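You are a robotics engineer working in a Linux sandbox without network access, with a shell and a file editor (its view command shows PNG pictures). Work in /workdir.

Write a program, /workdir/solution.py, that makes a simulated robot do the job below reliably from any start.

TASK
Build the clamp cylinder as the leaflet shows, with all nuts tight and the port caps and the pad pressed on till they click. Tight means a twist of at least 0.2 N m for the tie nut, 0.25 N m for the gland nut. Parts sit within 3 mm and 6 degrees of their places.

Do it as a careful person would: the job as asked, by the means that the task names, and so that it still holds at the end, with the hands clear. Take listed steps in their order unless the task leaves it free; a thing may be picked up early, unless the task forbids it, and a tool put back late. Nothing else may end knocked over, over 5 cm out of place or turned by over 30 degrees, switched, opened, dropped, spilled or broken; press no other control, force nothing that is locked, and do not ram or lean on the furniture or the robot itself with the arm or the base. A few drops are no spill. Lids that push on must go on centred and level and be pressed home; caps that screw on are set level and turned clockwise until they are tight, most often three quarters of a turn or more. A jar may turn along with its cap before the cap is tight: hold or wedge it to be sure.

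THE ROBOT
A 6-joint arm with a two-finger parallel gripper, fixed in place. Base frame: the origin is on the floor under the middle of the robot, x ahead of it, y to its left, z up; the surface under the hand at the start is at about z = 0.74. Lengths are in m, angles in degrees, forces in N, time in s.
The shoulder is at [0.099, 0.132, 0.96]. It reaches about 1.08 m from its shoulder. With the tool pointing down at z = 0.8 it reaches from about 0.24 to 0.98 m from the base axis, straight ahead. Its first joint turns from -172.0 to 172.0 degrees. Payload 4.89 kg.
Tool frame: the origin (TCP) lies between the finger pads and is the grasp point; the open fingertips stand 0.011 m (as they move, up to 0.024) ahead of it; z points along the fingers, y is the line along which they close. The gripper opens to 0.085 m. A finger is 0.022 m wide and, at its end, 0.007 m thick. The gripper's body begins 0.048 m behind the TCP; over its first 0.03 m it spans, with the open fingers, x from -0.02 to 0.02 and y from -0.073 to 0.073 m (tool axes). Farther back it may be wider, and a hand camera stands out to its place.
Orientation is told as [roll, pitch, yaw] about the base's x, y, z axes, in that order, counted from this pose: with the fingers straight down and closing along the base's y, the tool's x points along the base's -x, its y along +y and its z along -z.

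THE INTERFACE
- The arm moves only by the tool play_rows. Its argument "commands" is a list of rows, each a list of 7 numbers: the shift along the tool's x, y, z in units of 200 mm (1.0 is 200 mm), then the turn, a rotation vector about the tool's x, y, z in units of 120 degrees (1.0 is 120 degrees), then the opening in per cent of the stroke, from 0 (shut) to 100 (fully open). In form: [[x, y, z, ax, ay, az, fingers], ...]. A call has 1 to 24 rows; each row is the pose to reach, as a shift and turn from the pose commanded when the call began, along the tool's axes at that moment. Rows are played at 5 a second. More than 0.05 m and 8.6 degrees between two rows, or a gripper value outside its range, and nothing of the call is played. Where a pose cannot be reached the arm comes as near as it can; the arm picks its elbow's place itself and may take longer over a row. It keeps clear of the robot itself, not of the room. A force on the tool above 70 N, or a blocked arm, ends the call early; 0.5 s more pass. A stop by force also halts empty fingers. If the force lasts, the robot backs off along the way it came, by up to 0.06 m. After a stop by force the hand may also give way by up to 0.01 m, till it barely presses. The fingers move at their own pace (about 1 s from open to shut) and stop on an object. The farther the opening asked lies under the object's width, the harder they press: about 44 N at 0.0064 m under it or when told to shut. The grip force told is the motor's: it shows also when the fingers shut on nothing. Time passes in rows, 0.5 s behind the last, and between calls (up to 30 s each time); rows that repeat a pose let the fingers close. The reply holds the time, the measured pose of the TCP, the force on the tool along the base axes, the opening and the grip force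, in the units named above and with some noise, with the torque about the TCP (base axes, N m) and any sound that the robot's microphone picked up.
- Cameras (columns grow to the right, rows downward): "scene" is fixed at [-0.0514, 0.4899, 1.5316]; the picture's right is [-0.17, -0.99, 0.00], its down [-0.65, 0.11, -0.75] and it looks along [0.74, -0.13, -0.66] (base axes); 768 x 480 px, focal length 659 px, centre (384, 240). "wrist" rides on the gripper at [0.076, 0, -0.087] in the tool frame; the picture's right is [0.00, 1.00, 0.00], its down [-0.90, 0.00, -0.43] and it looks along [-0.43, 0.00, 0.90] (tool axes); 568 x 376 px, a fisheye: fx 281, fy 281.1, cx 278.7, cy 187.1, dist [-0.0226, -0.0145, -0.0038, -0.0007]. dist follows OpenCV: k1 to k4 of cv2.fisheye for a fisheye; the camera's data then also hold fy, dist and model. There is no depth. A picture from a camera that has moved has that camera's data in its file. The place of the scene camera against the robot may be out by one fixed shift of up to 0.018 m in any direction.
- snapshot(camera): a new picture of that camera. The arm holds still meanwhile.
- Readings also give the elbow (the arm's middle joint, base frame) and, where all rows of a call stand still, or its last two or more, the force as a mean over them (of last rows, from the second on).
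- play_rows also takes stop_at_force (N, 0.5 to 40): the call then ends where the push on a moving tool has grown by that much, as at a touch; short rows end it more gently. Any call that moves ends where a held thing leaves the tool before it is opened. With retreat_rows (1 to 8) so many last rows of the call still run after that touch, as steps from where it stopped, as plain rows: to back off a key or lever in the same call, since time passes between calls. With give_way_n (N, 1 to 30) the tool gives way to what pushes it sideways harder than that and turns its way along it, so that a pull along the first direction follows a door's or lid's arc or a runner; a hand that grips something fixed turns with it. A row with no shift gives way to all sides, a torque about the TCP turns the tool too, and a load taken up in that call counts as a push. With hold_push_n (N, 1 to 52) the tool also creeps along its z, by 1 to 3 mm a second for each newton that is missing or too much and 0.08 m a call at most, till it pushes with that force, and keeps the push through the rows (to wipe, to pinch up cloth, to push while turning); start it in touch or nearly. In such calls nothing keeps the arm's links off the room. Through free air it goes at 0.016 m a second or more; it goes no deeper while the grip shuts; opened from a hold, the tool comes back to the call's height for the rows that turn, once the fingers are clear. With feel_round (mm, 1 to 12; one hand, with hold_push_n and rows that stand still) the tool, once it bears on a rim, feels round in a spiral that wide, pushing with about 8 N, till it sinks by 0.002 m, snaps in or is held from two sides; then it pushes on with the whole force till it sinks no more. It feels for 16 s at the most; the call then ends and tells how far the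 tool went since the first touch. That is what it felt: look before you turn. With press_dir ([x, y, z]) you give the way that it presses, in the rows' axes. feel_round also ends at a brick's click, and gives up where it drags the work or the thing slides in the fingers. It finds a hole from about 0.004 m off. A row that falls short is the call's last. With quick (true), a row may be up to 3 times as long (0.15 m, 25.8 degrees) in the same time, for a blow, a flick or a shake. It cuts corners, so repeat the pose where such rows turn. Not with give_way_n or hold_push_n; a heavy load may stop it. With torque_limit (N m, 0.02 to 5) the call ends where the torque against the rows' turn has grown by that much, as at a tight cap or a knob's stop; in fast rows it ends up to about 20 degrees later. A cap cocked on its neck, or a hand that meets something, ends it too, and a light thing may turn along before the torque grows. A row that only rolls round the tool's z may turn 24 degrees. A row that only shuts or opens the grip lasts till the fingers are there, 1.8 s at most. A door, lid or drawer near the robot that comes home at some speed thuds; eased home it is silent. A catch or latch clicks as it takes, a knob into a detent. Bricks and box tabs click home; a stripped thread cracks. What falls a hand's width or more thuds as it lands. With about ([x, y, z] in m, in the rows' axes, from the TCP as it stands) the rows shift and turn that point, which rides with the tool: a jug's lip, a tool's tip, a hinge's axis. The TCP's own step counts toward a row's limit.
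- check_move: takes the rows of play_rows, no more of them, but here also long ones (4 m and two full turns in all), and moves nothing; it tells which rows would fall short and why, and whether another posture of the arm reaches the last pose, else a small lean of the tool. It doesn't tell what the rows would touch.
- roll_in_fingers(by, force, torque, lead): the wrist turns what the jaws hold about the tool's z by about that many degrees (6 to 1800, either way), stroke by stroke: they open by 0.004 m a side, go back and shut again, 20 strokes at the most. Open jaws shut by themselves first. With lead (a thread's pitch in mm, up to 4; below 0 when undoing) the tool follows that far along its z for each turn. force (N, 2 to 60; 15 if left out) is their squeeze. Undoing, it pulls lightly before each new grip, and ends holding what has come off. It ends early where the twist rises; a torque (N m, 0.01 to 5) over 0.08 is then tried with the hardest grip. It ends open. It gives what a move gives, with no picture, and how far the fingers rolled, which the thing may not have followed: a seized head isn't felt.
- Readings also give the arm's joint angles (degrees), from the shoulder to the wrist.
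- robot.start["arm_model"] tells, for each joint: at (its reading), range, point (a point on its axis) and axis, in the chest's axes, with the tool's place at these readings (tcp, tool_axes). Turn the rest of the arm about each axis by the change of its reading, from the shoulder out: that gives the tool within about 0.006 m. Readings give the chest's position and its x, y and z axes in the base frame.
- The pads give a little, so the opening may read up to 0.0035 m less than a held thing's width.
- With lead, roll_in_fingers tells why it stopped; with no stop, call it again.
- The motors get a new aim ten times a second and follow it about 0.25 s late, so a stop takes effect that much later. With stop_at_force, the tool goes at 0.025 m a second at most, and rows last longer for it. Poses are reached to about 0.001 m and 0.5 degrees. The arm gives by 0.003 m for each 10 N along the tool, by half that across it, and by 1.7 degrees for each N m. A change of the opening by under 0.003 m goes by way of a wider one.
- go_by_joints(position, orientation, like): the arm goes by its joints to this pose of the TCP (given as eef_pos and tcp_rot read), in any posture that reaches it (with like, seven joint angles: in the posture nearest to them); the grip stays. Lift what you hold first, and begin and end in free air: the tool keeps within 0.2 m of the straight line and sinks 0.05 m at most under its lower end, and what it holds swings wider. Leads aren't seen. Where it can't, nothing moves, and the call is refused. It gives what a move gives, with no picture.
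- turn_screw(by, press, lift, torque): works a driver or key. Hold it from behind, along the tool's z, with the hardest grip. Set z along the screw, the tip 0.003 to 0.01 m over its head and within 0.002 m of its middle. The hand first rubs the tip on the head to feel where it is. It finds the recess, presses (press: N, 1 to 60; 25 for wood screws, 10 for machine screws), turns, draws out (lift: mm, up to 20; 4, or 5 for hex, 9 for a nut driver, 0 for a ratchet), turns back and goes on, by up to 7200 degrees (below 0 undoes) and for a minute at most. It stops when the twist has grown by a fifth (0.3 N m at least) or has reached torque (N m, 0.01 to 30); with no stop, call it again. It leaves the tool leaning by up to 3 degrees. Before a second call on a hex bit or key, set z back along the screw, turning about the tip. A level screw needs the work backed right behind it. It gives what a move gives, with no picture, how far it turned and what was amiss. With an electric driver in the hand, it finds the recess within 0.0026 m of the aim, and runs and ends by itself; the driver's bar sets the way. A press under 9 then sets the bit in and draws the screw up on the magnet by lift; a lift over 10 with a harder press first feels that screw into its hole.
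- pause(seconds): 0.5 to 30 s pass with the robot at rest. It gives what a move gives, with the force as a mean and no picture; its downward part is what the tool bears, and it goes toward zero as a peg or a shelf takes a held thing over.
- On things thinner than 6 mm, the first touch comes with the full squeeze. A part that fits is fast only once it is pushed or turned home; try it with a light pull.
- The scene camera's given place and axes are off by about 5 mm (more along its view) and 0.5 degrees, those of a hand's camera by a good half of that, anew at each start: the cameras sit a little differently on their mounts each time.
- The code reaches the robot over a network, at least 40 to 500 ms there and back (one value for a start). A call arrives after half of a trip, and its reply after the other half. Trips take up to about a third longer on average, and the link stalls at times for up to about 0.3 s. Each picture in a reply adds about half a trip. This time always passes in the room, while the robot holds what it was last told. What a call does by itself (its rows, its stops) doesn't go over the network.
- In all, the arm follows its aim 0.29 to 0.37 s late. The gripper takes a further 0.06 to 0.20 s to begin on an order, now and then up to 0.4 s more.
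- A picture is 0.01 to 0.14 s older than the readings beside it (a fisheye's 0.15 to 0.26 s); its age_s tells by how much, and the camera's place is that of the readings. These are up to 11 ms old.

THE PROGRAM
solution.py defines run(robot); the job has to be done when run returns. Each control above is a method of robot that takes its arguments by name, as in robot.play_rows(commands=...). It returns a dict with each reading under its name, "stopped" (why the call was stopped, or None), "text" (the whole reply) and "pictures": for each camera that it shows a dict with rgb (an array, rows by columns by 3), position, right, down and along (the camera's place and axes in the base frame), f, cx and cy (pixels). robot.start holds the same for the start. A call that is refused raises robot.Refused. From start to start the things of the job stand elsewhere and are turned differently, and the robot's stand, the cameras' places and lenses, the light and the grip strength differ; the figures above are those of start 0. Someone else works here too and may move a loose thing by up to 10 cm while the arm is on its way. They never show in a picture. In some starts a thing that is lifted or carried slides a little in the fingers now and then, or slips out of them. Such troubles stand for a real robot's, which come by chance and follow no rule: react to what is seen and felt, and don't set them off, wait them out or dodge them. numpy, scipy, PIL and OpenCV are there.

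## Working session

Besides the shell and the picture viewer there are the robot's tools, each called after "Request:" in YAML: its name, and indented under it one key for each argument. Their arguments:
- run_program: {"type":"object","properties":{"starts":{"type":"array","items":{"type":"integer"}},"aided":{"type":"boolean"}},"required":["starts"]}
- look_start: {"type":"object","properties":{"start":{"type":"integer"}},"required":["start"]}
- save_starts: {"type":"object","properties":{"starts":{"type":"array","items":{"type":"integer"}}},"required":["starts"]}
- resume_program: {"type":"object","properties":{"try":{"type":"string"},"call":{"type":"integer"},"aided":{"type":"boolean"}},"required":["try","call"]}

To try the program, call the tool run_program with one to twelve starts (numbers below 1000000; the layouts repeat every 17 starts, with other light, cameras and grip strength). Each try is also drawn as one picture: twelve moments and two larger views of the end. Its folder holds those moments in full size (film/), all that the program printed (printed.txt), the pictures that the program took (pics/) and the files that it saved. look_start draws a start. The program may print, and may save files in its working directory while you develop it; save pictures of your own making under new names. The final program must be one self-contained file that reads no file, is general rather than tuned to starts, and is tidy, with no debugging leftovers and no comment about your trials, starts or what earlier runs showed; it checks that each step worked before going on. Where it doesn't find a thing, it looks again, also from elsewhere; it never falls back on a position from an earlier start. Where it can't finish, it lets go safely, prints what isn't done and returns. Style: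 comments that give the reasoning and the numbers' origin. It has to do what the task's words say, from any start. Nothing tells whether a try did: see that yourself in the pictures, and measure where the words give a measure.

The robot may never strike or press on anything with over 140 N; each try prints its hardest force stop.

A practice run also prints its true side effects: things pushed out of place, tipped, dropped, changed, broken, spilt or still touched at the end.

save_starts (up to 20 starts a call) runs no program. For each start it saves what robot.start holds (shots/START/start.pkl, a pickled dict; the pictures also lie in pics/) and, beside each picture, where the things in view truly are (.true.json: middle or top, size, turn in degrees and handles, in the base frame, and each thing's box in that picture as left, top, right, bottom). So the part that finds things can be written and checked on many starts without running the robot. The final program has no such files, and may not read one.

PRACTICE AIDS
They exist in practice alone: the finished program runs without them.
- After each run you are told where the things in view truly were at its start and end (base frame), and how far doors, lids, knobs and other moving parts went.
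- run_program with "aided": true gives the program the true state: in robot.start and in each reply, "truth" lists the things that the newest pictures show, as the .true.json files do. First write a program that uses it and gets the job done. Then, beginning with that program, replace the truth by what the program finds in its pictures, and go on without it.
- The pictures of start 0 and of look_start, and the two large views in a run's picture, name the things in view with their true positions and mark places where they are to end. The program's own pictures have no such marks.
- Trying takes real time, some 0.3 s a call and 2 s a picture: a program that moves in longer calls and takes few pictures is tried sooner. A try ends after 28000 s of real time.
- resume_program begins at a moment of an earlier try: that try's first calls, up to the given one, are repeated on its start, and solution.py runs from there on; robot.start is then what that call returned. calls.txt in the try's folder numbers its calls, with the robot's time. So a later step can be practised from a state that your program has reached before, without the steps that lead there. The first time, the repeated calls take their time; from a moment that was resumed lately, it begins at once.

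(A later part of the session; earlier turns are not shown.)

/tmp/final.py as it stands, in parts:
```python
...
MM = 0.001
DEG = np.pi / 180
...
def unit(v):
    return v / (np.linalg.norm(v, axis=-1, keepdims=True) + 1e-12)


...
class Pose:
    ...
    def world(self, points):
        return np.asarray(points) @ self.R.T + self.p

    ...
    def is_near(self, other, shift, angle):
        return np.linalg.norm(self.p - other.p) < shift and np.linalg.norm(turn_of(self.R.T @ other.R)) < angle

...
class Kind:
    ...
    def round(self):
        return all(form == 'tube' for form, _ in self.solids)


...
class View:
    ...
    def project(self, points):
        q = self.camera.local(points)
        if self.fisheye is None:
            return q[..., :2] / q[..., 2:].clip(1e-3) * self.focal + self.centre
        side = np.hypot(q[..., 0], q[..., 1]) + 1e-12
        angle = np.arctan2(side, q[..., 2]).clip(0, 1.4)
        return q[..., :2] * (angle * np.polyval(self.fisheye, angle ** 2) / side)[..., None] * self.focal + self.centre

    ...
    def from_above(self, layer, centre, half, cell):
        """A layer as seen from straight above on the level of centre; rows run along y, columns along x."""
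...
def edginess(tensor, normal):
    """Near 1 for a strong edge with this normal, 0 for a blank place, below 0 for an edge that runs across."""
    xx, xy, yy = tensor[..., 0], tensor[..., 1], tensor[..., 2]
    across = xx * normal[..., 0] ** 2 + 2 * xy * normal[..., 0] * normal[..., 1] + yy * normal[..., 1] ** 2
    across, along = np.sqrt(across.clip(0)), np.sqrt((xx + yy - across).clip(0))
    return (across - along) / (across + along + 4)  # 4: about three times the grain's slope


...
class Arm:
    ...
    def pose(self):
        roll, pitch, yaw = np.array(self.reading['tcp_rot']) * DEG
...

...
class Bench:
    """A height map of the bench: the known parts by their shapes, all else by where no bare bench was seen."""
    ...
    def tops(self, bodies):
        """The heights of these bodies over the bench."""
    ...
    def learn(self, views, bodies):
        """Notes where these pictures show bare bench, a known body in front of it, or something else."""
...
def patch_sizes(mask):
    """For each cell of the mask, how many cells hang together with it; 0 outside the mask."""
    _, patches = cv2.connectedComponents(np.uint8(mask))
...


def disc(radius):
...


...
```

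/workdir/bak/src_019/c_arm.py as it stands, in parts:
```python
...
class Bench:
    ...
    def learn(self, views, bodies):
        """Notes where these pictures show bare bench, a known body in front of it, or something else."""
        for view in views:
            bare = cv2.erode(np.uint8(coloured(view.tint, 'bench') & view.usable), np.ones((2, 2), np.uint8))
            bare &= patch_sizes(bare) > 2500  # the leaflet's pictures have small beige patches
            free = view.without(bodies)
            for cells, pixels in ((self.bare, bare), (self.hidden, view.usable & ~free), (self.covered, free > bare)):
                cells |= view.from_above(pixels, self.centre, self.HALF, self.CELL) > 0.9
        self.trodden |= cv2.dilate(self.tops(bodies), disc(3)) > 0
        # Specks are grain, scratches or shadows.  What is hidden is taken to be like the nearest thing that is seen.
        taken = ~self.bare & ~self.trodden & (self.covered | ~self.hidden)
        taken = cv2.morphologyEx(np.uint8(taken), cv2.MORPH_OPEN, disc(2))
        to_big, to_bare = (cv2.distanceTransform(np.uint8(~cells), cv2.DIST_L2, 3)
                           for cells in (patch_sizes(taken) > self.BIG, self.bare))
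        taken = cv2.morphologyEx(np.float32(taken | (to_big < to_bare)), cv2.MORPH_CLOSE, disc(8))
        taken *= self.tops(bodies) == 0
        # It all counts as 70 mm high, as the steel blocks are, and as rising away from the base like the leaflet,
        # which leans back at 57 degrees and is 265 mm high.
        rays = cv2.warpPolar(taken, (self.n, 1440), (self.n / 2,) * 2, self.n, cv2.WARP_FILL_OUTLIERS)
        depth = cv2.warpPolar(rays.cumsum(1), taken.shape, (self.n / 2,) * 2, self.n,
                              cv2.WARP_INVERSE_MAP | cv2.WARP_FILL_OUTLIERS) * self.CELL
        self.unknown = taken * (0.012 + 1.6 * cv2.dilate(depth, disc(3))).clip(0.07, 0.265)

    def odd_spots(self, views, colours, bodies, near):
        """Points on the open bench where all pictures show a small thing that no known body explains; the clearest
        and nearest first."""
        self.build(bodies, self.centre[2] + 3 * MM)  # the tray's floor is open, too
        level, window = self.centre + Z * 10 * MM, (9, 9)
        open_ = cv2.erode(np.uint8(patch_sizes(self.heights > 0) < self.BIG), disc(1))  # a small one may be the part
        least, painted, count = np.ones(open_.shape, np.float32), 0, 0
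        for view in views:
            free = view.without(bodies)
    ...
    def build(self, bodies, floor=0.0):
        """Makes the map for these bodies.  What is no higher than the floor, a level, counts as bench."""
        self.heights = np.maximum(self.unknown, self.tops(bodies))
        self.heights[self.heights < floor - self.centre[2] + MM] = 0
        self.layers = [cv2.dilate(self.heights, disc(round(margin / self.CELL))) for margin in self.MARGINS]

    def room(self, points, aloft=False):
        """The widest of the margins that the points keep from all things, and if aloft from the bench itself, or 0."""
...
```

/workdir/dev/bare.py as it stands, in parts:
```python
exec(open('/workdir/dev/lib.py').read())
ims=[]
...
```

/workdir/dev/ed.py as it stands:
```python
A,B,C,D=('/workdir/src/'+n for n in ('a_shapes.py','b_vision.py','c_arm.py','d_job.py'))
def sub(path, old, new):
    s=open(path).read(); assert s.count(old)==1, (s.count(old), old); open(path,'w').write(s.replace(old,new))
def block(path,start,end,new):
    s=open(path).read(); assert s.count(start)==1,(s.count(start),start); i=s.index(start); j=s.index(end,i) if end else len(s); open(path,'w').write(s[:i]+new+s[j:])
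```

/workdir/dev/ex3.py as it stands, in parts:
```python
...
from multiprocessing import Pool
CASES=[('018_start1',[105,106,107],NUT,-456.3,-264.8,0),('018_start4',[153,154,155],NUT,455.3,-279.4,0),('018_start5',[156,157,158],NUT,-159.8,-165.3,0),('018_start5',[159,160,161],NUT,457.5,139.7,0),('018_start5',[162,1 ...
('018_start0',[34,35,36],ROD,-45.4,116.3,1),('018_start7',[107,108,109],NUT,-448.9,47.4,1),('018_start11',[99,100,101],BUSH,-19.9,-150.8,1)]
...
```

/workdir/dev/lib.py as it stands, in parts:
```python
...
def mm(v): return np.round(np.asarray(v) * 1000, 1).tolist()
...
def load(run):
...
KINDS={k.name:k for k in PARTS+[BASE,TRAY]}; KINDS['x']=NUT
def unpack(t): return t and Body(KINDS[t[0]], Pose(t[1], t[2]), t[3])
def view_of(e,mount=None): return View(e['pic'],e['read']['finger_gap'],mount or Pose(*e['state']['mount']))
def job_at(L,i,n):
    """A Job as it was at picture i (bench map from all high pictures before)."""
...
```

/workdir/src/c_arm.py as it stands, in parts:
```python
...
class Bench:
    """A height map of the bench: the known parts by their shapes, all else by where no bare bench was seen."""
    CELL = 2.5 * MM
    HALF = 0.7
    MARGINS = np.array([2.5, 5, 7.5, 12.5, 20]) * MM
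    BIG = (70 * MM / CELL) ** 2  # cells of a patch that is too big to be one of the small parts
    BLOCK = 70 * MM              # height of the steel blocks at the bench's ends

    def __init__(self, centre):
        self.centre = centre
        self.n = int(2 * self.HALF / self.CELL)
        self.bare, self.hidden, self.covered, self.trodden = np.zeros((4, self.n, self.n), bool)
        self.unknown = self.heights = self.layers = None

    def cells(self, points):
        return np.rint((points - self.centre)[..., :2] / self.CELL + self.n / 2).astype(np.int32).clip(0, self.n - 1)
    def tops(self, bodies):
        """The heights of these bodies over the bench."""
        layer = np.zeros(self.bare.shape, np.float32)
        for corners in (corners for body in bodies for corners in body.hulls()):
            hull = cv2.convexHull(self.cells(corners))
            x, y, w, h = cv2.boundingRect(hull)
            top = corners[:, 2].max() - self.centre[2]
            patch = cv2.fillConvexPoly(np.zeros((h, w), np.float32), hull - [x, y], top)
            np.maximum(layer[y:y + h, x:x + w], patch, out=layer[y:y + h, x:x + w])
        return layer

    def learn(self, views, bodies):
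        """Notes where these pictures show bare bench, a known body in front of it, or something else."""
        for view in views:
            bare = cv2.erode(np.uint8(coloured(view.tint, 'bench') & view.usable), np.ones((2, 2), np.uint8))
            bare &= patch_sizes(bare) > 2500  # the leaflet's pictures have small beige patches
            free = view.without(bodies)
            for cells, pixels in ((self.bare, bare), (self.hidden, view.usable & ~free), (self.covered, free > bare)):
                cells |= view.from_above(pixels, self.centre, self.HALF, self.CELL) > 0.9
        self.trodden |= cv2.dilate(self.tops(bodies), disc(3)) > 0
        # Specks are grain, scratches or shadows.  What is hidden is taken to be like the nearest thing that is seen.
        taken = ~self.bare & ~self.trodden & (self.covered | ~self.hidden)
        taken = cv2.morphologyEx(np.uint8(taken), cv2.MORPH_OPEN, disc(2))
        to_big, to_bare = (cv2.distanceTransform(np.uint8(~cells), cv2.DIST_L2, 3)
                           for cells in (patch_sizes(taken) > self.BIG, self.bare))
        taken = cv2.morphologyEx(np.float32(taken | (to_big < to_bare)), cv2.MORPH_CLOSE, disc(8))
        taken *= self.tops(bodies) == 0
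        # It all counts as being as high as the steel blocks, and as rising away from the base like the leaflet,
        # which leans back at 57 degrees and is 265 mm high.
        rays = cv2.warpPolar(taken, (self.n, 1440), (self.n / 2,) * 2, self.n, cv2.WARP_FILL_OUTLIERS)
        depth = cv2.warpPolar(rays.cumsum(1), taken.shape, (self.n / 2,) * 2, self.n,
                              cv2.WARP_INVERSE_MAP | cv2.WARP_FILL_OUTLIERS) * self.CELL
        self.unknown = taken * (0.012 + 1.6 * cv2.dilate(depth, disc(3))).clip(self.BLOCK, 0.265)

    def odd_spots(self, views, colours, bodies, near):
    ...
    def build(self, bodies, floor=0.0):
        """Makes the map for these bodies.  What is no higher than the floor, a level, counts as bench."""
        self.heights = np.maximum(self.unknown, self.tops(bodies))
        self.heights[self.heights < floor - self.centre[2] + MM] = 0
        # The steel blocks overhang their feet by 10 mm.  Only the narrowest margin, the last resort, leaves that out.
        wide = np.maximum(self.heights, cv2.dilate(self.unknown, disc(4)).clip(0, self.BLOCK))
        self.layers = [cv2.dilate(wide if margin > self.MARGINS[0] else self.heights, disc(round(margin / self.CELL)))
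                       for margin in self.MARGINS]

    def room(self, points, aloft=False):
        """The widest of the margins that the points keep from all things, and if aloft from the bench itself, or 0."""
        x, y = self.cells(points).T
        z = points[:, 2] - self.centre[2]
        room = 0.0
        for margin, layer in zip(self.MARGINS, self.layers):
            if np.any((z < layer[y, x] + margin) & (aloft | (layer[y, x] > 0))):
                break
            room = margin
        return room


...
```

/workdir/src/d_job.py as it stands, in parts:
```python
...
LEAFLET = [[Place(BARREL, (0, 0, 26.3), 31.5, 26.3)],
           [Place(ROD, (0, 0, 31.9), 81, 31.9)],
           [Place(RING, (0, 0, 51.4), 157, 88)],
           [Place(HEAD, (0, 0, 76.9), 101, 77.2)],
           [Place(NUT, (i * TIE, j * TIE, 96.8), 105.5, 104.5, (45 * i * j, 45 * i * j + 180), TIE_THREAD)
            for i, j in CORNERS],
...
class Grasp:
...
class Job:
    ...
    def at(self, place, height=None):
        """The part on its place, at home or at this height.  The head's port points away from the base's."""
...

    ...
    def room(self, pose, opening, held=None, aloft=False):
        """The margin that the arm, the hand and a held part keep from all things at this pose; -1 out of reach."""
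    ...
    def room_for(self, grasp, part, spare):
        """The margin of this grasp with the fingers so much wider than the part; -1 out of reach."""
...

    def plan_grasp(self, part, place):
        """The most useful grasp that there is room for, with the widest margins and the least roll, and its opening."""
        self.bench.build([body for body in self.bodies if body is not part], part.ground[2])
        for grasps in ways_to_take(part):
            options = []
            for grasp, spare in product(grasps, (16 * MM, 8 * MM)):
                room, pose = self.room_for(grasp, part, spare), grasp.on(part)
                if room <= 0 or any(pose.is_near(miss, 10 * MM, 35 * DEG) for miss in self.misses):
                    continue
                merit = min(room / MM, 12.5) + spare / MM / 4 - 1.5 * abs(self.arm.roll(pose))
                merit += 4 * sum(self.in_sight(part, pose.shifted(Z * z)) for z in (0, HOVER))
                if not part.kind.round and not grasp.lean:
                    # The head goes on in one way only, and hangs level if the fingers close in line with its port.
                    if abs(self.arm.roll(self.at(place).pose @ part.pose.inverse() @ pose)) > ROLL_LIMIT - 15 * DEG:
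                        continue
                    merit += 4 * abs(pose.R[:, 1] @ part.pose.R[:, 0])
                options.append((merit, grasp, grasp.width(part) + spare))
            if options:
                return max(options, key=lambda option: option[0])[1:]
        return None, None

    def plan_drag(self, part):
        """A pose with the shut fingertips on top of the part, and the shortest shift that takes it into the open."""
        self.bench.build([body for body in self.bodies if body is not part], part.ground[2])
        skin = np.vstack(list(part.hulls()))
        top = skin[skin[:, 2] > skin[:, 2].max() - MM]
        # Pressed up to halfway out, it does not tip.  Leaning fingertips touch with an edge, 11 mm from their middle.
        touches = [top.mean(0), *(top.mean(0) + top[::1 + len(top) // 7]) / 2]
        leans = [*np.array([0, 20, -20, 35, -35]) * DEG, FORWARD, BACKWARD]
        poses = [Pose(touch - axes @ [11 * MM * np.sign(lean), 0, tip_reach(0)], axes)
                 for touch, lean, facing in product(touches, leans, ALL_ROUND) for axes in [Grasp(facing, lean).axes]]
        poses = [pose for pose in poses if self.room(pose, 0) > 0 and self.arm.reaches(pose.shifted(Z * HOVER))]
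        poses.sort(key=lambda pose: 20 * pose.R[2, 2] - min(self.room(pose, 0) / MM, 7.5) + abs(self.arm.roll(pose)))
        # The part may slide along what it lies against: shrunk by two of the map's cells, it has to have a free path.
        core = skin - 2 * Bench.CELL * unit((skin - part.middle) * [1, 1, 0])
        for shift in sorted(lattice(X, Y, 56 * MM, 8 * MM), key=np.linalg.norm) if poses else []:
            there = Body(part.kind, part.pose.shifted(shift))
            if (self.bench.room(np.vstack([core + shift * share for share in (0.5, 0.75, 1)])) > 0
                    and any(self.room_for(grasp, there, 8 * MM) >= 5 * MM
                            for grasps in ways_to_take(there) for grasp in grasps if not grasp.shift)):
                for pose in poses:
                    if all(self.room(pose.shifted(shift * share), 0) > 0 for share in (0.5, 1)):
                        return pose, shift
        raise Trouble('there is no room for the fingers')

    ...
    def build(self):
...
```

View /workdir/v/a.png

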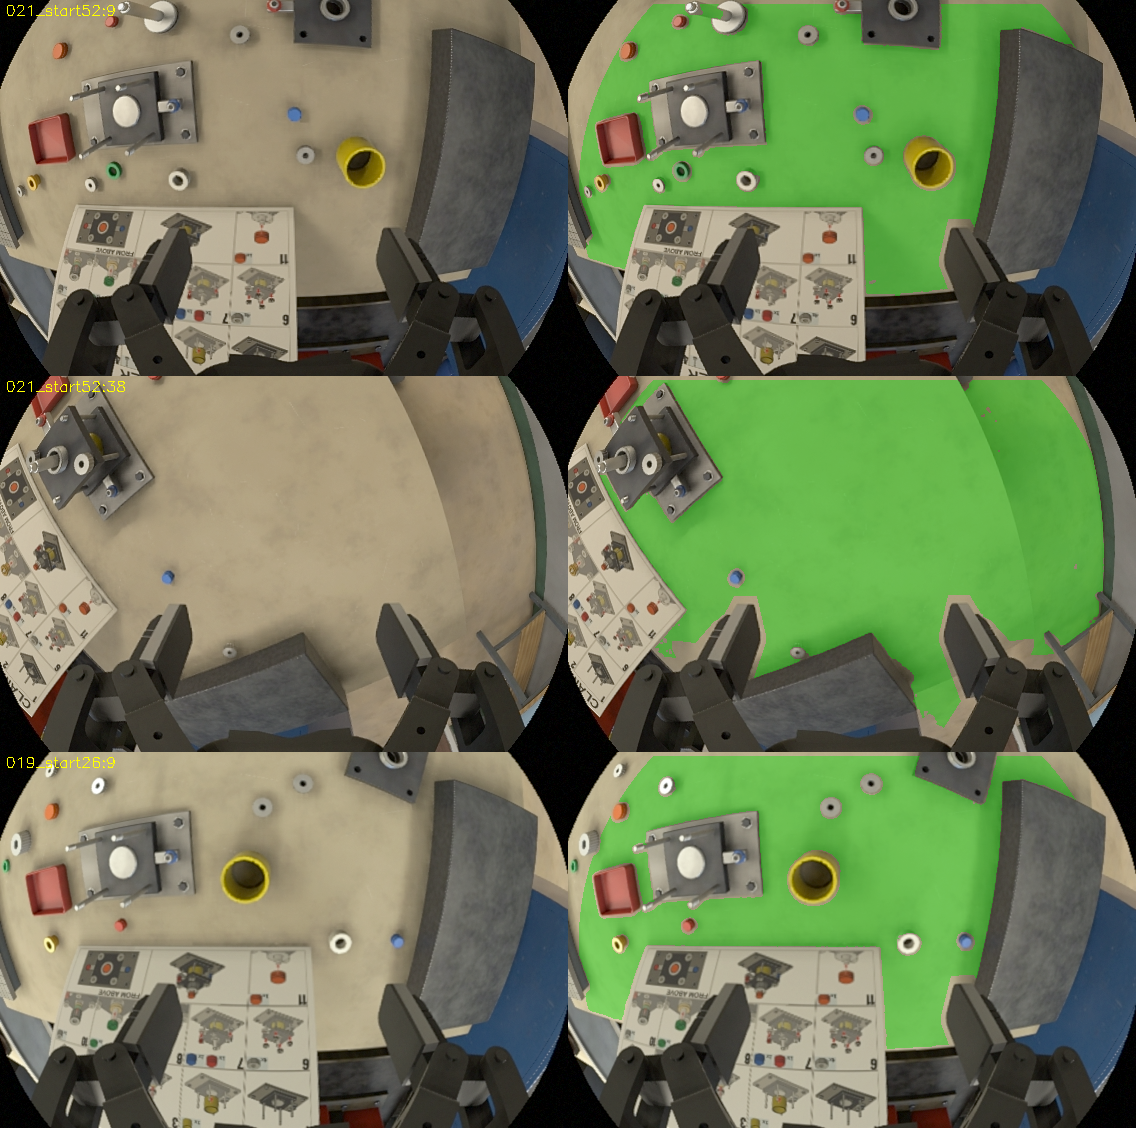

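```bash
cd /workdir && cat > dev/slab.py <<'E'
exec(open('/workdir/dev/lib.py').read())
out=[]
for run,ids,xs in (('021_start52',[8,9,37,38,40,41,42,43,46,47,68,76,84],np.arange(400,480,1.)),('018_start7',list(range(6,10))+list(range(100,112)),-np.arange(420,500,1.))):
    L=load(run); base=unpack(L[12]['state']['mounted'][0]); V=[view_of(L[i],Pose(*L[12]['state']['mount'])) for i in ids]
    zs=np.arange(-5,90,1.); M=np.zeros((len(zs),len(xs))); N=M.copy()
    G=np.stack(np.broadcast_arrays(xs[None,:,None],np.arange(-120,90,6.)[None,None],zs[:,None,None]),-1)*MM; P=base.pose.world(G)
    for v in V:
        px=v.project(P); al=unit(v.project(P+1e-4*base.pose.R[:,1])-px); ok=v.at(v.usable,px)
        M+=(edginess(v.at(v.slopes,px),al[...,::-1]*[-1,1])*ok).sum(2); N+=ok.sum(2)
    M/=N+5; pk=(M==cv2.dilate(M,np.ones((9,9))))&(M>0.2)
    print(run,sorted([(round(M[i,j],2),xs[j],zs[i]) for i,j in zip(*np.nonzero(pk))])[::-1][:5])
    out.append(cv2.resize(np.uint8((M[::-1]*400).clip(0,255)),None,fx=4,fy=4,interpolation=0))
cv2.imwrite('/workdir/v/a.png',np.hstack(out))
E
python3 dev/slab.py | sed 's/np.float64//g'
```

```text
021_start52 [((0.58), (436.0), (16.0)), ((0.56), (436.0), (69.0)), ((0.32), (419.0), (45.0)), ((0.31), (400.0), (17.0)), ((0.28), (411.0), (56.0))]
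018_start7 [((0.74), (-456.0), (59.0)), ((0.7), (-456.0), (40.0)), ((0.54), (-463.0), (4.0)), ((0.52), (-479.0), (30.0)), ((0.47), (-434.0), (66.0))]
```

```bash
cd /workdir && python3 - <<'E'
exec(open('dev/ed.py').read())
sub(C,"""    BLOCK = 70 * MM              # height of the steel blocks at the bench's ends
""","""    LEVELS = (0, 16 * MM)        # the steel blocks stand on feet this high, so that the bench shows under them
""")
sub(C,"""        self.bare, self.hidden, self.covered, self.trodden = np.zeros((4, self.n, self.n), bool)
""","""        self.seen = np.zeros((len(self.LEVELS), 3, self.n, self.n), bool)  # as bare, hidden and covered
        self.trodden = np.zeros((self.n, self.n), bool)                    # where a known body has stood
""")
sub(C,"layer = np.zeros(self.bare.shape, np.float32)","layer = np.zeros((self.n, self.n), np.float32)")
block(C,"            for cells, pixels in ((self.bare, bare)","        rays = cv2.warpPolar","""            for level, maps in zip(self.LEVELS, self.seen):
                for cells, pixels in zip(maps, (bare, view.usable & ~free, free > bare)):
                    cells |= view.from_above(pixels, self.centre + Z * level, self.HALF, self.CELL) > 0.9
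        self.trodden |= cv2.dilate(self.tops(bodies), disc(3)) > 0
        taken = np.max([self.taken(*maps) for maps in self.seen], 0) * (self.tops(bodies) == 0)
        # It all counts as 70 mm high, as the steel blocks are, and as rising away from the base like the leaflet,
        # which leans back at 57 degrees and is 265 mm high.
""")
sub(C,".clip(self.BLOCK, 0.265)\n",""".clip(0.07, 0.265)

    def taken(self, bare, hidden, covered):
        \"\"\"Where there is something that is not a known body.  Specks are grain, scratches or shadows, and what is
        hidden is taken to be like the nearest thing that is seen.\"\"\"
        taken = cv2.morphologyEx(np.uint8(~bare & ~self.trodden & (covered | ~hidden)), cv2.MORPH_OPEN, disc(2))
        to_big, to_bare = (cv2.distanceTransform(np.uint8(~cells), cv2.DIST_L2, 3)
                           for cells in (patch_sizes(taken) > self.BIG, bare))
        return cv2.morphologyEx(np.float32(taken | (to_big < to_bare)), cv2.MORPH_CLOSE, disc(8))
""")
block(C,"        # The steel blocks overhang their feet by 10 mm.","    def room(self, points","""        self.layers = [cv2.dilate(self.heights, disc(round(margin / self.CELL))) for margin in self.MARGINS]

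""")
E
cat > dev/edge.py <<'E'
exec(open('/workdir/dev/lib.py').read())
def note(*a): pass
ims=[]
for n in range(41,53):
    run='021_start%d'%n; L=load(run); j=job_at(L,10,n%17); B=j.bench; out=[]
    def edges():
        B.build([]); r=[]
        for ax,sg,others in ((0,1,np.arange(-100,80,10)),(0,-1,np.arange(-100,80,10)),(1,-1,np.arange(-100,150,10))):
            t=np.arange(100,520)*sg; P=np.zeros((len(others),len(t),3)); P[...,ax]=t; P[...,1-ax]=others[:,None]
            c=B.cells(j.base.pose.world(P*MM)); big=patch_sizes(B.unknown>0)>B.BIG; e=t[big[c[...,1],c[...,0]].argmax(1)]; r.append(np.percentile(e,[0,50,100]).astype(int).tolist())
        return r
    print(n,edges(),end=' ')
    for i in range(12,len(L)-4):
        if all(abs(L[k]['read']['eef_pos'][2]-1.04)<0.004 and L[k]['read']['finger_gap']>0.08 for k in range(i,i+4)):
            st=L[i+4]['state']; B.learn([view_of(e) for e in L[i:i+4]],[unpack(t) for t in st['loose']+st['mounted']+st['trays']])
    print(edges())
    j.bench.build(j.bodies); ims.append(cv2.resize(np.uint8(255*(j.bench.heights/0.266)**0.6),(320,320),interpolation=cv2.INTER_AREA))
    for place in [p for s in LEAFLET for p in s]:
        P=[b for b in j.loose if b.kind is place.kind]
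        if not P: continue
        part=min(P,key=lambda b:np.linalg.norm(b.pose.p-j.arm.shoulder)); g,o=j.plan_grasp(part,place)
        if not g or g!=Grasp(g.facing): out.append((part.kind.name[:8],g and round(g.lean/DEG),g and g.shift))
        j.loose.remove(part); j.placed[place]=j.at(place)
    print('   ',out)
cv2.imwrite('/workdir/v/a.png',np.vstack([np.hstack(ims[i:i+4]) for i in (0,4,8)]))
E
python3 dev/edge.py; for n in $(seq 41 51); do echo -n "$n: "; grep "# grasp" runs/021_start$n/trace.txt | grep -v ", 0, 0\] 0$" | sed 's/   # grasp//' | tr '\n' ';' | cut -c1-150; echo; done
```

```text
41 [[437, 437, 437], [-449, -447, -447], [-159, -157, -157]] [[437, 437, 452], [-449, -449, -449], [-159, -159, -157]]
    [('red port', 12, 0)]
42 [[437, 437, 437], [-454, -449, -449], [-159, -154, -152]] [[437, 437, 437], [-454, -449, -449], [-159, -154, -152]]
    [('tie nut', 12, 0), ('tie nut', 20, 0), ('clamp pa', 12, 0)]
43 [[437, 437, 437], [-454, -452, -449], [-139, -139, -137]] [[437, 437, 437], [-454, -452, -449], [-139, -139, -137]]
    [('blue por', -12, 0), ('red port', None, None), ('gland bu', 27, 0), ('wiper', 12, 0)]
44 [[432, 434, 437], [-455, -454, -451], [-167, -154, -151]] [[434, 435, 437], [-455, -454, -451], [-167, -154, -152]]
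    [('blue por', 27, 0)]
45 [[437, 437, 437], [-454, -453, -452], [-164, -162, -162]] [[437, 437, 437], [-454, -453, -452], [-164, -162, -162]]
    [('red port', -12, 0), ('wiper', -12, 0)]
46 [[434, 437, 437], [-452, -449, -447], [-162, -162, -161]] [[437, 437, 449], [-452, -452, -449], [-164, -164, -161]]
    [('gland bu', 12, 0), ('clamp pa', 20, 0)]
47 [[434, 437, 440], [-449, -447, -444], [-157, -154, -151]] [[437, 437, 440], [-449, -447, -447], [-157, -154, -151]]
    [('tie nut', -12, 0), ('gland bu', 12, 0)]
48 [[434, 435, 437], [-442, -439, -437], [-166, -162, -159]] [[439, 439, 440], [-447, -447, -444], [-167, -162, -161]]
    [('blue por', 12, 0), ('red port', 20, 0), ('clamp pa', 12, 0)]
49 [[434, 436, 437], [-455, -452, -450], [-165, -163, -161]] [[435, 436, 439], [-455, -454, -451], [-165, -163, -162]]
    []
50 [[414, 434, 437], [-452, -452, -449], [-150, -147, -146]] [[434, 437, 437], [-455, -452, -449], [-150, -147, -146]]
    [('stop rin', -12, 0)]
51 [[419, 435, 437], [-453, -450, -446], [-165, -163, -162]] [[434, 436, 441], [-455, -453, -451], [-165, -164, -162]]
    []
52 [[436, 436, 437], [-446, -443, -441], [-163, -162, -160]] [[436, 437, 447], [-447, -446, -444], [-165, -162, -161]]
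    []
41:  red port cap 0 [210, 12, 0] 0;

42:  tie nut 0 [210, 12, 0] 0; tie nut 0 [210, 20, 0] 0;

43:  gland bush 0 [255, 27, 0] 0; wiper 0 [210, 12, 0] 0;

44:  blue port cap 0 [210, 27, 0] 0; blue port cap 0 [210, 12, 0] 0;

45:  red port cap 0 [240, -12, 0] 0; wiper 0 [120, -12, 0] 0;

46:  tie nut 0 [120, -12, 0] 0; blue port cap 180 [180, 43, 90] 0.0; blue port cap 90 [300, -47, -90] 0.0; gland bush 0 [300, 12, 0] 0; clamp pad 0 [195, 

47:  tie nut 0 [90, -12, 0] 0; gland bush 0 [240, 12, 0] 0;

48:  tie nut 180 [225, 43, 90] 0.0; tie nut 90 [-165, 43, 90] 0.0; red port cap 0 [240, 20, 0] 0; clamp pad 0 [210, 12, 0] 0;

49: 
50:  stop ring 0 [165, -12, 0] 0; stop ring 0 [165, -12, 0] 0;

51:  barrel 0 [300, 12, 0] 0.006;
```

View /workdir/v/a.png

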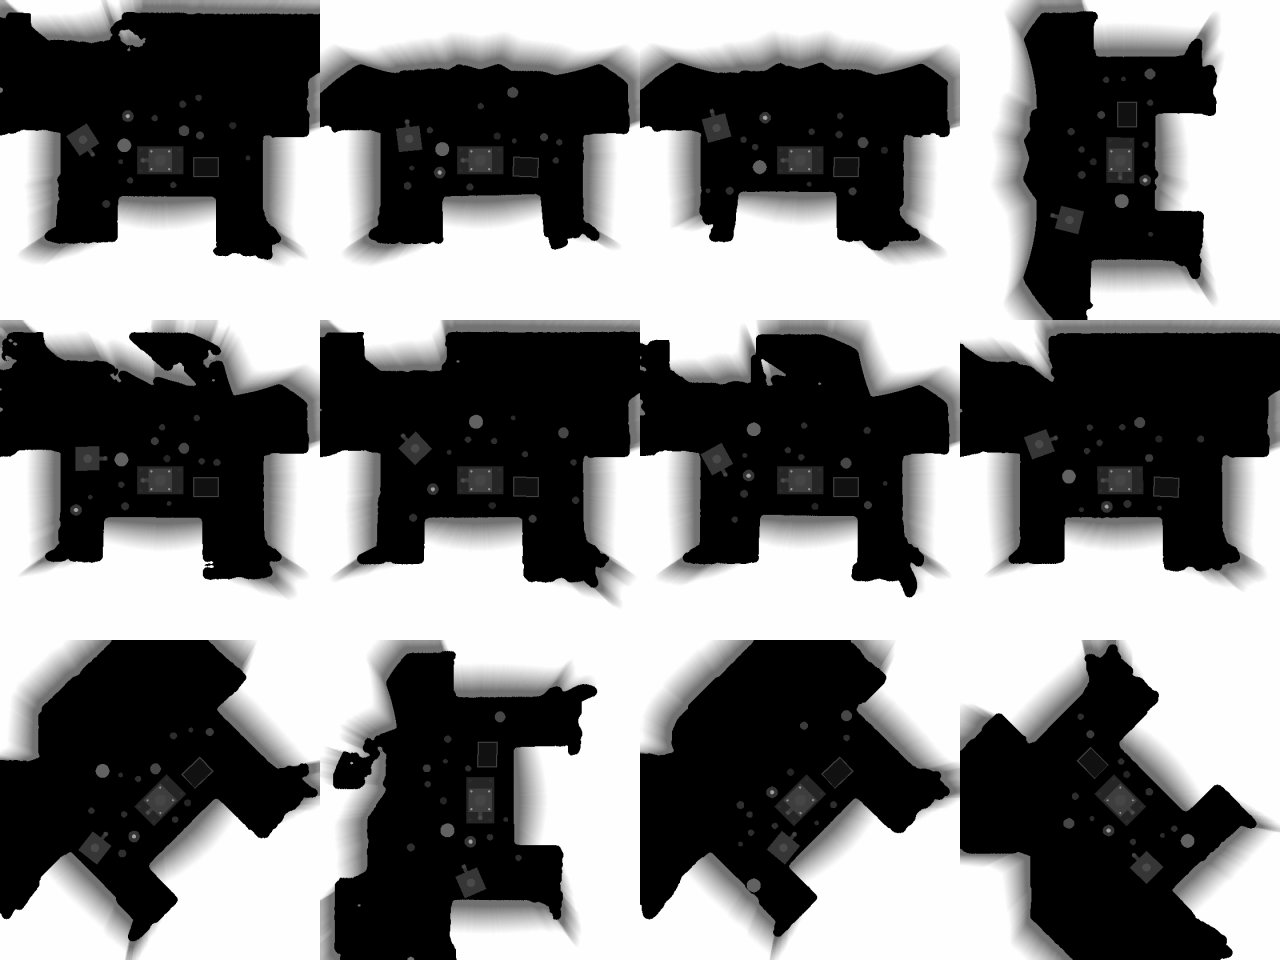

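```bash
cd /workdir && python3 - <<'E'
exec(open('dev/ed.py').read())
sub(C,"""        # It all counts as 70 mm high, as the steel blocks are, and as rising away from the base like the leaflet,
        # which leans back at 57 degrees and is 265 mm high.
""","""        # It all counts as rising away from the base like the leaflet, which leans back at 57 degrees and is 265 mm
        # high, and further out than the leaflet as at least 70 mm high, like the steel blocks.
        least = 0.07 * (np.hypot(*(np.indices(taken.shape) - self.n / 2)) * self.CELL > 0.3)
""")
sub(C,"self.unknown = taken * (0.012 + 1.6 * cv2.dilate(depth, disc(3))).clip(0.07, 0.265)","self.unknown = np.float32(taken * (0.012 + 1.6 * cv2.dilate(depth, disc(3))).clip(least, 0.265))")
sub(D,'''    def plan_grasp(self, part, place):''','''    def least_room(self, part):
        """The map may be wrong where grasps have failed, so each of them raises the margin that is asked for."""
        return Bench.MARGINS[min(3, sum(np.linalg.norm((miss.p - part.middle)[:2]) < 30 * MM for miss in self.misses))]

    def plan_grasp(self, part, place):''')
sub(D,"if room <= 0 or any(pose.is_near(","if room < self.least_room(part) or any(pose.is_near(")
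sub(D,"and any(self.room_for(grasp, there, 8 * MM) >= 5 * MM\n","and any(self.room_for(grasp, there, 8 * MM) >= max(5 * MM, self.least_room(part))\n")
E
python3 dev/edge.py | grep "^  "; cat > dev/flip.py <<'E'
exec(open('/workdir/dev/lib.py').read())
import re
C=[]
for f in sorted(glob.glob('/workdir/runs/018*/trace.txt')+glob.glob('/workdir/runs/020*/trace.txt')):
    snaps=[]; L=None; seen=set(); run=f.split('/')[-2]
    for l in open(f):
        m=re.match(r'\d+ snap (\d+)',l)
        if m: snaps.append(int(m[1]))
        m=re.match(r'\s+# examined \[(.*?), (.*?)\] ([a-z ]+) tilt (\d+) at \[(.*?), (.*?), (.*?)\]',l)
        if m: last=(m,snaps[-3:])
        m2=re.match(r'\s+# examine \w+ truth \[(.*?), (.*?), (.*?)\] (\d+)',l)
        if m2:
            m,S=last; x,y,z=map(float,m2.groups()[:3]); kind=KINDS[m[3]]; t=int(m2[4])
            if np.hypot(x-float(m[5]),y-float(m[6]))<4 and (t<3 or t>177) and 180 in kind.rests and (m[3],round(x/5),t) not in seen:
                seen.add((m[3],round(x/5),t)); L=L or load(run); st=L[S[0]]['state']; base=unpack(st['mounted'][0])
                g=base.pose.world(np.array([float(m[5]),float(m[6]),max(0,z-kind.height*500)*(z-kind.height*500>2)])*MM)
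                C.append(dict(run=run,kind=kind.name,tilt=180*(t>90),said=int(m[4]),E=[L[i] for i in S],g=g,others=st['mounted']+st.get('trays',[])))
L=load('021_start46'); st=L[149]['state']; C.append(dict(run='021_start46',kind='clamp pad',tilt=180,said=0,E=L[149:152],g=unpack(st['mounted'][0]).pose.world([-.3247,-.0438,0]),others=st['mounted']))
pickle.dump(C,open('/workdir/v/flip.pkl','wb')); print(sorted(Counter((c['kind'],c['tilt'],c['said']) for c in C).items()))
E
python3 dev/flip.py
```

```text
    [('red port', 12, 0)]
    [('tie nut', 12, 0), ('tie nut', 20, 0)]
    [('blue por', -12, 0), ('gland bu', 27, 0), ('wiper', 12, 0)]
    [('blue por', 27, 0)]
    [('red port', -12, 0), ('wiper', -12, 0)]
    [('gland bu', 12, 0), ('clamp pa', 20, 0)]
    [('tie nut', -12, 0), ('gland bu', 12, 0)]
    [('blue por', 12, 0), ('red port', 20, 0), ('clamp pa', 12, 0)]
    []
    [('stop rin', -12, 0)]
    []
    []
[(('blue port cap', 0, 0), 8), (('blue port cap', 180, 180), 4), (('clamp pad', 0, 0), 17), (('clamp pad', 0, 180), 1), (('clamp pad', 180, 0), 1), (('clamp pad', 180, 180), 3), (('gland bush', 0, 0), 14), (('gland bush', 180, 180), 2), (('gland nut', 0, 0), 12), (('gland nut', 180, 180), 3), (('red port cap', 0, 0), 15), (('red port cap', 180, 180), 3), (('tie nut', 0, 0), 41), (('tie nut', 180, 180), 4)]
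```

```bash
cd /workdir; ls; wc -l src/*.py; cat mkfinal.sh mk.sh; cat src/a_shapes.py
```

```text
__pycache__
bak
dev
mk.sh
mkfinal.sh
pics
runs
shots
solution.py
src
start0
v
  291 src/a_shapes.py
  382 src/b_vision.py
  310 src/c_arm.py
  775 src/d_job.py
 1758 total
#!/bin/bash
cd /workdir; cat src/*.py | grep -v '^ *note(' > ${1:-solution.py}; python3 -m py_compile ${1:-solution.py}
#!/bin/bash
cd /workdir; cat src/*.py dev/wrap.py dev/$1.py > solution.py; python3 -m py_compile solution.py
"""Builds the clamp cylinder of the leaflet.

The hand camera is first calibrated on the bolted-down base.  Each part is then found by fitting its outline to
the pictures, picked up, measured again in the fingers, and put on by feel.  Every step is checked in a new
picture, and by the click or the twist where the job names one.

Lengths are in m unless they are given to tube() or box() or multiplied by MM; angles are in radians.
"""
from collections import Counter
from dataclasses import dataclass
from functools import cache
from itertools import product

import cv2
import numpy as np
from scipy.ndimage import map_coordinates

MM = 0.001
DEG = np.pi / 180
X, Y, Z = np.eye(3)
ALL_ROUND = np.arange(0, 360, 15) * DEG


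class Trouble(Exception):
    """A step did not work, and is worth another try; the text says what was seen or felt."""


class Failure(Exception):
    """A step did not work in any try."""


def turn(vector):
    """Rotation matrix of a rotation vector."""
    return cv2.Rodrigues(np.asarray(vector, float))[0]


def turn_of(matrix):
    """Rotation vector of a rotation matrix."""
    return cv2.Rodrigues(np.ascontiguousarray(matrix))[0].ravel()


def unit(v):
    return v / (np.linalg.norm(v, axis=-1, keepdims=True) + 1e-12)


def wrap(angle):
    return (angle + np.pi) % (2 * np.pi) - np.pi


def bearing(v):
    return np.arctan2(v[1], v[0])


def heading(angle):
    return np.stack([np.cos(angle), np.sin(angle), np.zeros_like(angle)], -1)


@dataclass(frozen=True, eq=False)
class Pose:
    p: np.ndarray
    R: np.ndarray

    def world(self, points):
        return np.asarray(points) @ self.R.T + self.p

    def local(self, points):
        return (np.asarray(points) - self.p) @ self.R

    def __matmul__(self, other):
        return Pose(self.world(other.p), self.R @ other.R)

    def inverse(self):
        return Pose(-self.p @ self.R, self.R.T)

    def shifted(self, by):
        return Pose(self.p + by, self.R)

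    def is_near(self, other, shift, angle):
        return np.linalg.norm(self.p - other.p) < shift and np.linalg.norm(turn_of(self.R.T @ other.R)) < angle

    def turned(self, vector, about):
        R = turn(vector)
        return Pose(about + R @ (self.p - about), R @ self.R)


def upright(p, yaw=0.0):
    return Pose(np.asarray(p, float), turn(Z * yaw))


# ------------------------------------------------------------------------------------------------ the things

def tube(radius, bottom, top, bore=0.0, x=0.0, y=0.0):
    return 'tube', np.array([x, y, radius, bore, bottom, top]) * MM


def circle(radius, z, x=0.0, y=0.0):
    """The mouth of a hole."""
    return tube(radius, z, z, x=x, y=y)


def box(x0, x1, y0, y1, bottom, top):
    return 'box', np.array([x0, y0, bottom, x1, y1, top]) * MM


def port(bottom, top):
    """The arm, coloured collar and nipple of an air port, on the +x side of a plate."""
    return [box(51, 84.8, -7.2, 7.2, bottom, top), tube(9, top, top + 3.5, x=76.2),
            tube(5.3, top + 3.5, top + 12.2, x=76.2)]


@dataclass(frozen=True, eq=False)
class Kind:
    """A kind of part.  Its frame lies in the middle of its foot, with z along its axis."""
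    name: str
    colour: str
    solids: list      # the first one's upper rim is the ring that the search looks for
    width: float = 0  # between the fingers
    tips: float = 0   # height of the fingertips over the foot when it is held upright
    rests: tuple = (0, 90, 180)  # tilts in degrees at which it can come to rest

    @property
    def height(self):
        return max(size[5] for _, size in self.solids)

    @property
    def waist(self):
        """Height of the point that the fingers go for; on the piston rod it is kept near the heavy piston."""
        return min(self.height / 2, 50 * MM)

    @property
    def round(self):
        return all(form == 'tube' for form, _ in self.solids)


# All sizes are in mm, measured by fitting these same outlines to close pictures from many sides.  The lower rims
# are given as they show against their shadows, which is up to 1.6 mm off the foot.
CORNERS = [(1, 1), (-1, -1), (-1, 1), (1, -1)]  # crosswise, the order in which tie nuts are done up
TIE = 39.1                                      # tie rods stand at (+-TIE, +-TIE)
BASE = Kind('base', 'steel',
            [tube(23.6, 25.5, 31), box(-50.7, 50.7, -50.7, 50.7, 10.7, 25.5), box(-99, 99, -59.5, 59.5, 0, 10.7)]
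            + [tube(3.7, 25.5, 105.5, x=i * TIE, y=j * TIE) for i, j in CORNERS]
            + [tube(6.2, 10.7, 14.3, x=i * 85.3, y=j * 45.1) for i, j in CORNERS] + port(10.7, 24.4))
BARREL = Kind('barrel', 'yellow', [tube(29.1, -0.5, 54.7, 26)], 58 * MM, 30 * MM, (0, 90))
ROD = Kind('piston rod', 'steel', [tube(24.1, 0, 19.5), tube(7.8, 19.5, 116.4), tube(4.7, 116.4, 125)],
           16 * MM, 85 * MM, (0, 100))
RING = Kind('stop ring', 'steel', [tube(15.9, 1.4, 16, 8.5)], 32 * MM, 3 * MM, (0, 90))
HEAD = Kind('head', 'steel',
            [tube(17.1, 20.2, 34.3, 12.9), box(-51, 51, -51, 51, 4.6, 20.2)]
            + [circle(4.7, 20.2, i * TIE, j * TIE) for i, j in CORNERS] + port(4.6, 19.3),
            35.5 * MM, 22 * MM, (0,))
NUT = Kind('tie nut', 'steel', [tube(12.6, 4.5, 15.4, 4.3), tube(8.5, 0, 4.5, 5)], 26 * MM, 4.5 * MM)
BLUE_CAP, RED_CAP = (Kind(f'{colour} port cap', colour, [tube(9.2, 0.5, 13), circle(8.2, 14.2), circle(6.9, 0.5)],
                          19 * MM, 3.5 * MM) for colour in ('blue', 'red'))
BUSH = Kind('gland bush', 'yellow', [tube(16.1, 15.4, 24, 8.8), tube(11.4, 0, 15.4, 8.8)], 33 * MM, 17 * MM,
            (0, 74, 180))
WIPER = Kind('wiper', 'green', [tube(14.3, 0, 10.9, 8.9)], 29 * MM, 3 * MM, (0, 90))
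GLAND = Kind('gland nut', 'steel', [tube(22.4, 28, 31.8, 9.5), tube(22.4, -1, 28, 19)], 46 * MM, 12 * MM)
PAD = Kind('clamp pad', 'orange', [tube(14.4, -1, 15.7), circle(6.5, -1)], 30 * MM, 3 * MM)
TRAY = Kind('scrap tray', 'red',
            [box(-55, 55, -42.5, 42.5, 0, 3), box(-55, -52.5, -42.5, 42.5, 0, 28), box(52.5, 55, -42.5, 42.5, 0, 28),
             box(-55, 55, -42.5, -40, 0, 28), box(-55, 55, 40, 42.5, 0, 28)], rests=(0,))


@dataclass(eq=False)
class Body:
    kind: Kind
    pose: Pose
    score: float = 0.0  # how well the pictures bear it out, see agreement()

    @property
    def middle(self):
        return self.pose.world(Z * self.kind.waist)

    @property
    def tilt(self):
        return np.arccos(self.pose.R[2, 2].clip(-1, 1))

    @property
    def standing(self):
        return self.tilt < 20 * DEG

    @property
    def lying(self):
        return np.sin(self.tilt) > 0.5

    @property
    def ground(self):
        """The point under its middle on the level of its lowest edge."""
        edges = [max(z, 0) * np.cos(self.tilt) - s[2] * np.sin(self.tilt)
                 for form, s in self.kind.solids if form == 'tube' for z in s[4:6]]
        return np.r_[self.middle[:2], self.pose.p[2] + min([0] + edges)]

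    def hulls(self):
        """For each solid, points whose convex hull it fills."""
        for form, s in self.kind.solids:
            if form == 'box':
                yield self.pose.world(list(product(*zip(s[:3], s[3:]))))
            else:
                yield self.pose.world(np.vstack([heading(ALL_ROUND) * s[2] + [s[0], s[1], z] for z in s[4:6]]))

    def hides(self, points, eye):
        """Which of the points this body hides from the eye."""
        start = self.pose.local(points)
        way = self.pose.local(eye) - start
        way[np.abs(way) < 1e-9] = 1e-9
        skin = 0.15 * MM  # so that a solid does not hide its own edges
        hidden = np.zeros(len(start), bool)
        for form, s in self.kind.solids:
            if form == 'box':
                a, b = (s[:3] + skin - start) / way, (s[3:] - skin - start) / way
                hidden |= np.minimum(a, b).max(1).clip(0) < np.maximum(a, b).min(1).clip(None, 1)
            elif s[5] - s[4] > 2 * skin:
                a, b = (s[4] + skin - start[:, 2]) / way[:, 2], (s[5] - skin - start[:, 2]) / way[:, 2]
                off, flat = start[:, :2] - s[:2], (way[:, :2] ** 2).sum(1)
                mid = -(off * way[:, :2]).sum(1) / flat
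                miss = (off ** 2).sum(1) - flat * mid ** 2
                outer, inner = (np.sqrt((r * r - miss).clip(0) / flat) for r in (s[2] - skin, s[3] + skin))
                enter = np.maximum(np.minimum(a, b), mid - outer).clip(0)
                leave = np.minimum(np.maximum(a, b), mid + outer).clip(None, 1)
                hidden |= (enter < leave) & ((enter < mid - inner) | (leave > mid + inner))
        return hidden

    def outline(self, eye, step):
        """Points on the edges and silhouettes that the eye can see, and the edges' directions."""
        step = 1.25 ** np.round(np.log(step) / np.log(1.25))  # a few fixed steps, so that edge_points() can cache
        points, directions = ([table] for table in edge_points(self.kind, step))
        to_eye = self.pose.local(eye)
        for x, y, radius, _, bottom, top in (size for form, size in self.kind.solids if form == 'tube'):
            away = to_eye[:2] - (x, y)
            grazes = bearing(away) + np.array([-1, 1]) * np.arccos(min(1, radius / (np.hypot(*away) + 1e-9)))
            heights = bottom + shares(top - bottom, step) * (top - bottom)
            points.append((heading(grazes)[:, None] * radius + (x, y, 0) + heights[:, None] * Z).reshape(-1, 3))
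            directions.append(np.tile(Z, (2 * len(heights), 1)))
        points = self.pose.world(np.vstack(points))
        seen = ~self.hides(points, eye)
        return points[seen], np.vstack(directions)[seen] @ self.pose.R.T


def resting(kind, ground, tilt=0.0, yaw=0.0):
    """A part that rests on this point, tilted towards this bearing."""
    part = Body(kind, Pose(np.zeros(3), turn(Z * yaw) @ turn(Y * tilt)))
    return Body(kind, part.pose.shifted(ground - part.ground))


def shares(length, step):
    n = max(2, int(length / step))
    return (np.arange(n) + 0.5) / n


@cache
def edge_points(kind, step):
    """Points about a step apart on all edges of a kind of part, and the edges' directions, in its own frame."""
    points, directions = [], []
    for form, s in kind.solids:
        if form == 'box':
            for axis, side in product(range(3), product((0, 1), repeat=2)):
                a, b = (np.where(np.insert(side, axis, end), s[3:], s[:3]) for end in (0, 1))
                points.append(a + shares(np.linalg.norm(b - a), step)[:, None] * (b - a))
                directions.append(np.tile(np.eye(3)[axis], (len(points[-1]), 1)))
        else:
            for radius, z in product(s[2:4][s[2:4] > 0], s[4:6]):
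                angles = 2 * np.pi * shares(2 * np.pi * radius, step)
                points.append(heading(angles) * radius + [s[0], s[1], z])
                directions.append(heading(angles + np.pi / 2))
    return np.vstack(points), np.vstack(directions)


# ------------------------------------------------------------------------------------------------ the gripper

# The hand camera in the tool frame: the data sheet's place and axes (it is tilted by 25.5 degrees).
CAMERA = Pose(np.array([0.0762, 0, -0.0865]), turn(Y * -25.5 * DEG) @ turn(Z * 90 * DEG))
STROKE = 85 * MM


def tip_reach(gap):
    """How far the fingertips stand ahead of the TCP; measured by touching the bench at these openings."""
    return np.interp(gap / MM, [0, 17, 30, 43, 59, 72, 85], [23.9, 24.2, 23.6, 22.2, 19.1, 15.5, 10.7]) * MM


def gripper_pieces(gap):
    """The fingers, links and palm as convex prisms in the tool frame (traced from the hand camera's view)."""
    y, tip = gap / 2 / MM, tip_reach(gap) / MM
    elbow = 68 - 4 * gap / STROKE
    profiles = [(11, [(y, tip), (y + 7, tip), (y + 7, tip - 38), (y, tip - 38)]),
                (9, [(y + 7, tip - 12), (y + 11, tip - 16), (y + 17, tip - 44), (y + 7, tip - 44)]),
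                (14, [(y + 7, tip - 42), (y + 31, tip - 47), (y + 31, tip - 58), (y + 7, tip - 52)]),
                (19.5, [(y + 2, tip - 41), (y + 14, tip - 41), (20, -77), (7, -77)]),
                (14, [(y + 32, tip - 50), (y + 20, tip - 50), (elbow - 14, -84), (elbow, -78)]),
                (21, [(0, -62), (30, -62), (elbow - 10, -84), (0, -90)])]
    return [np.array([[(x, side * a, b) for a, b in profile] for x in (-half, half)]) * MM
            for side in (-1, 1) for half, profile in profiles]
```

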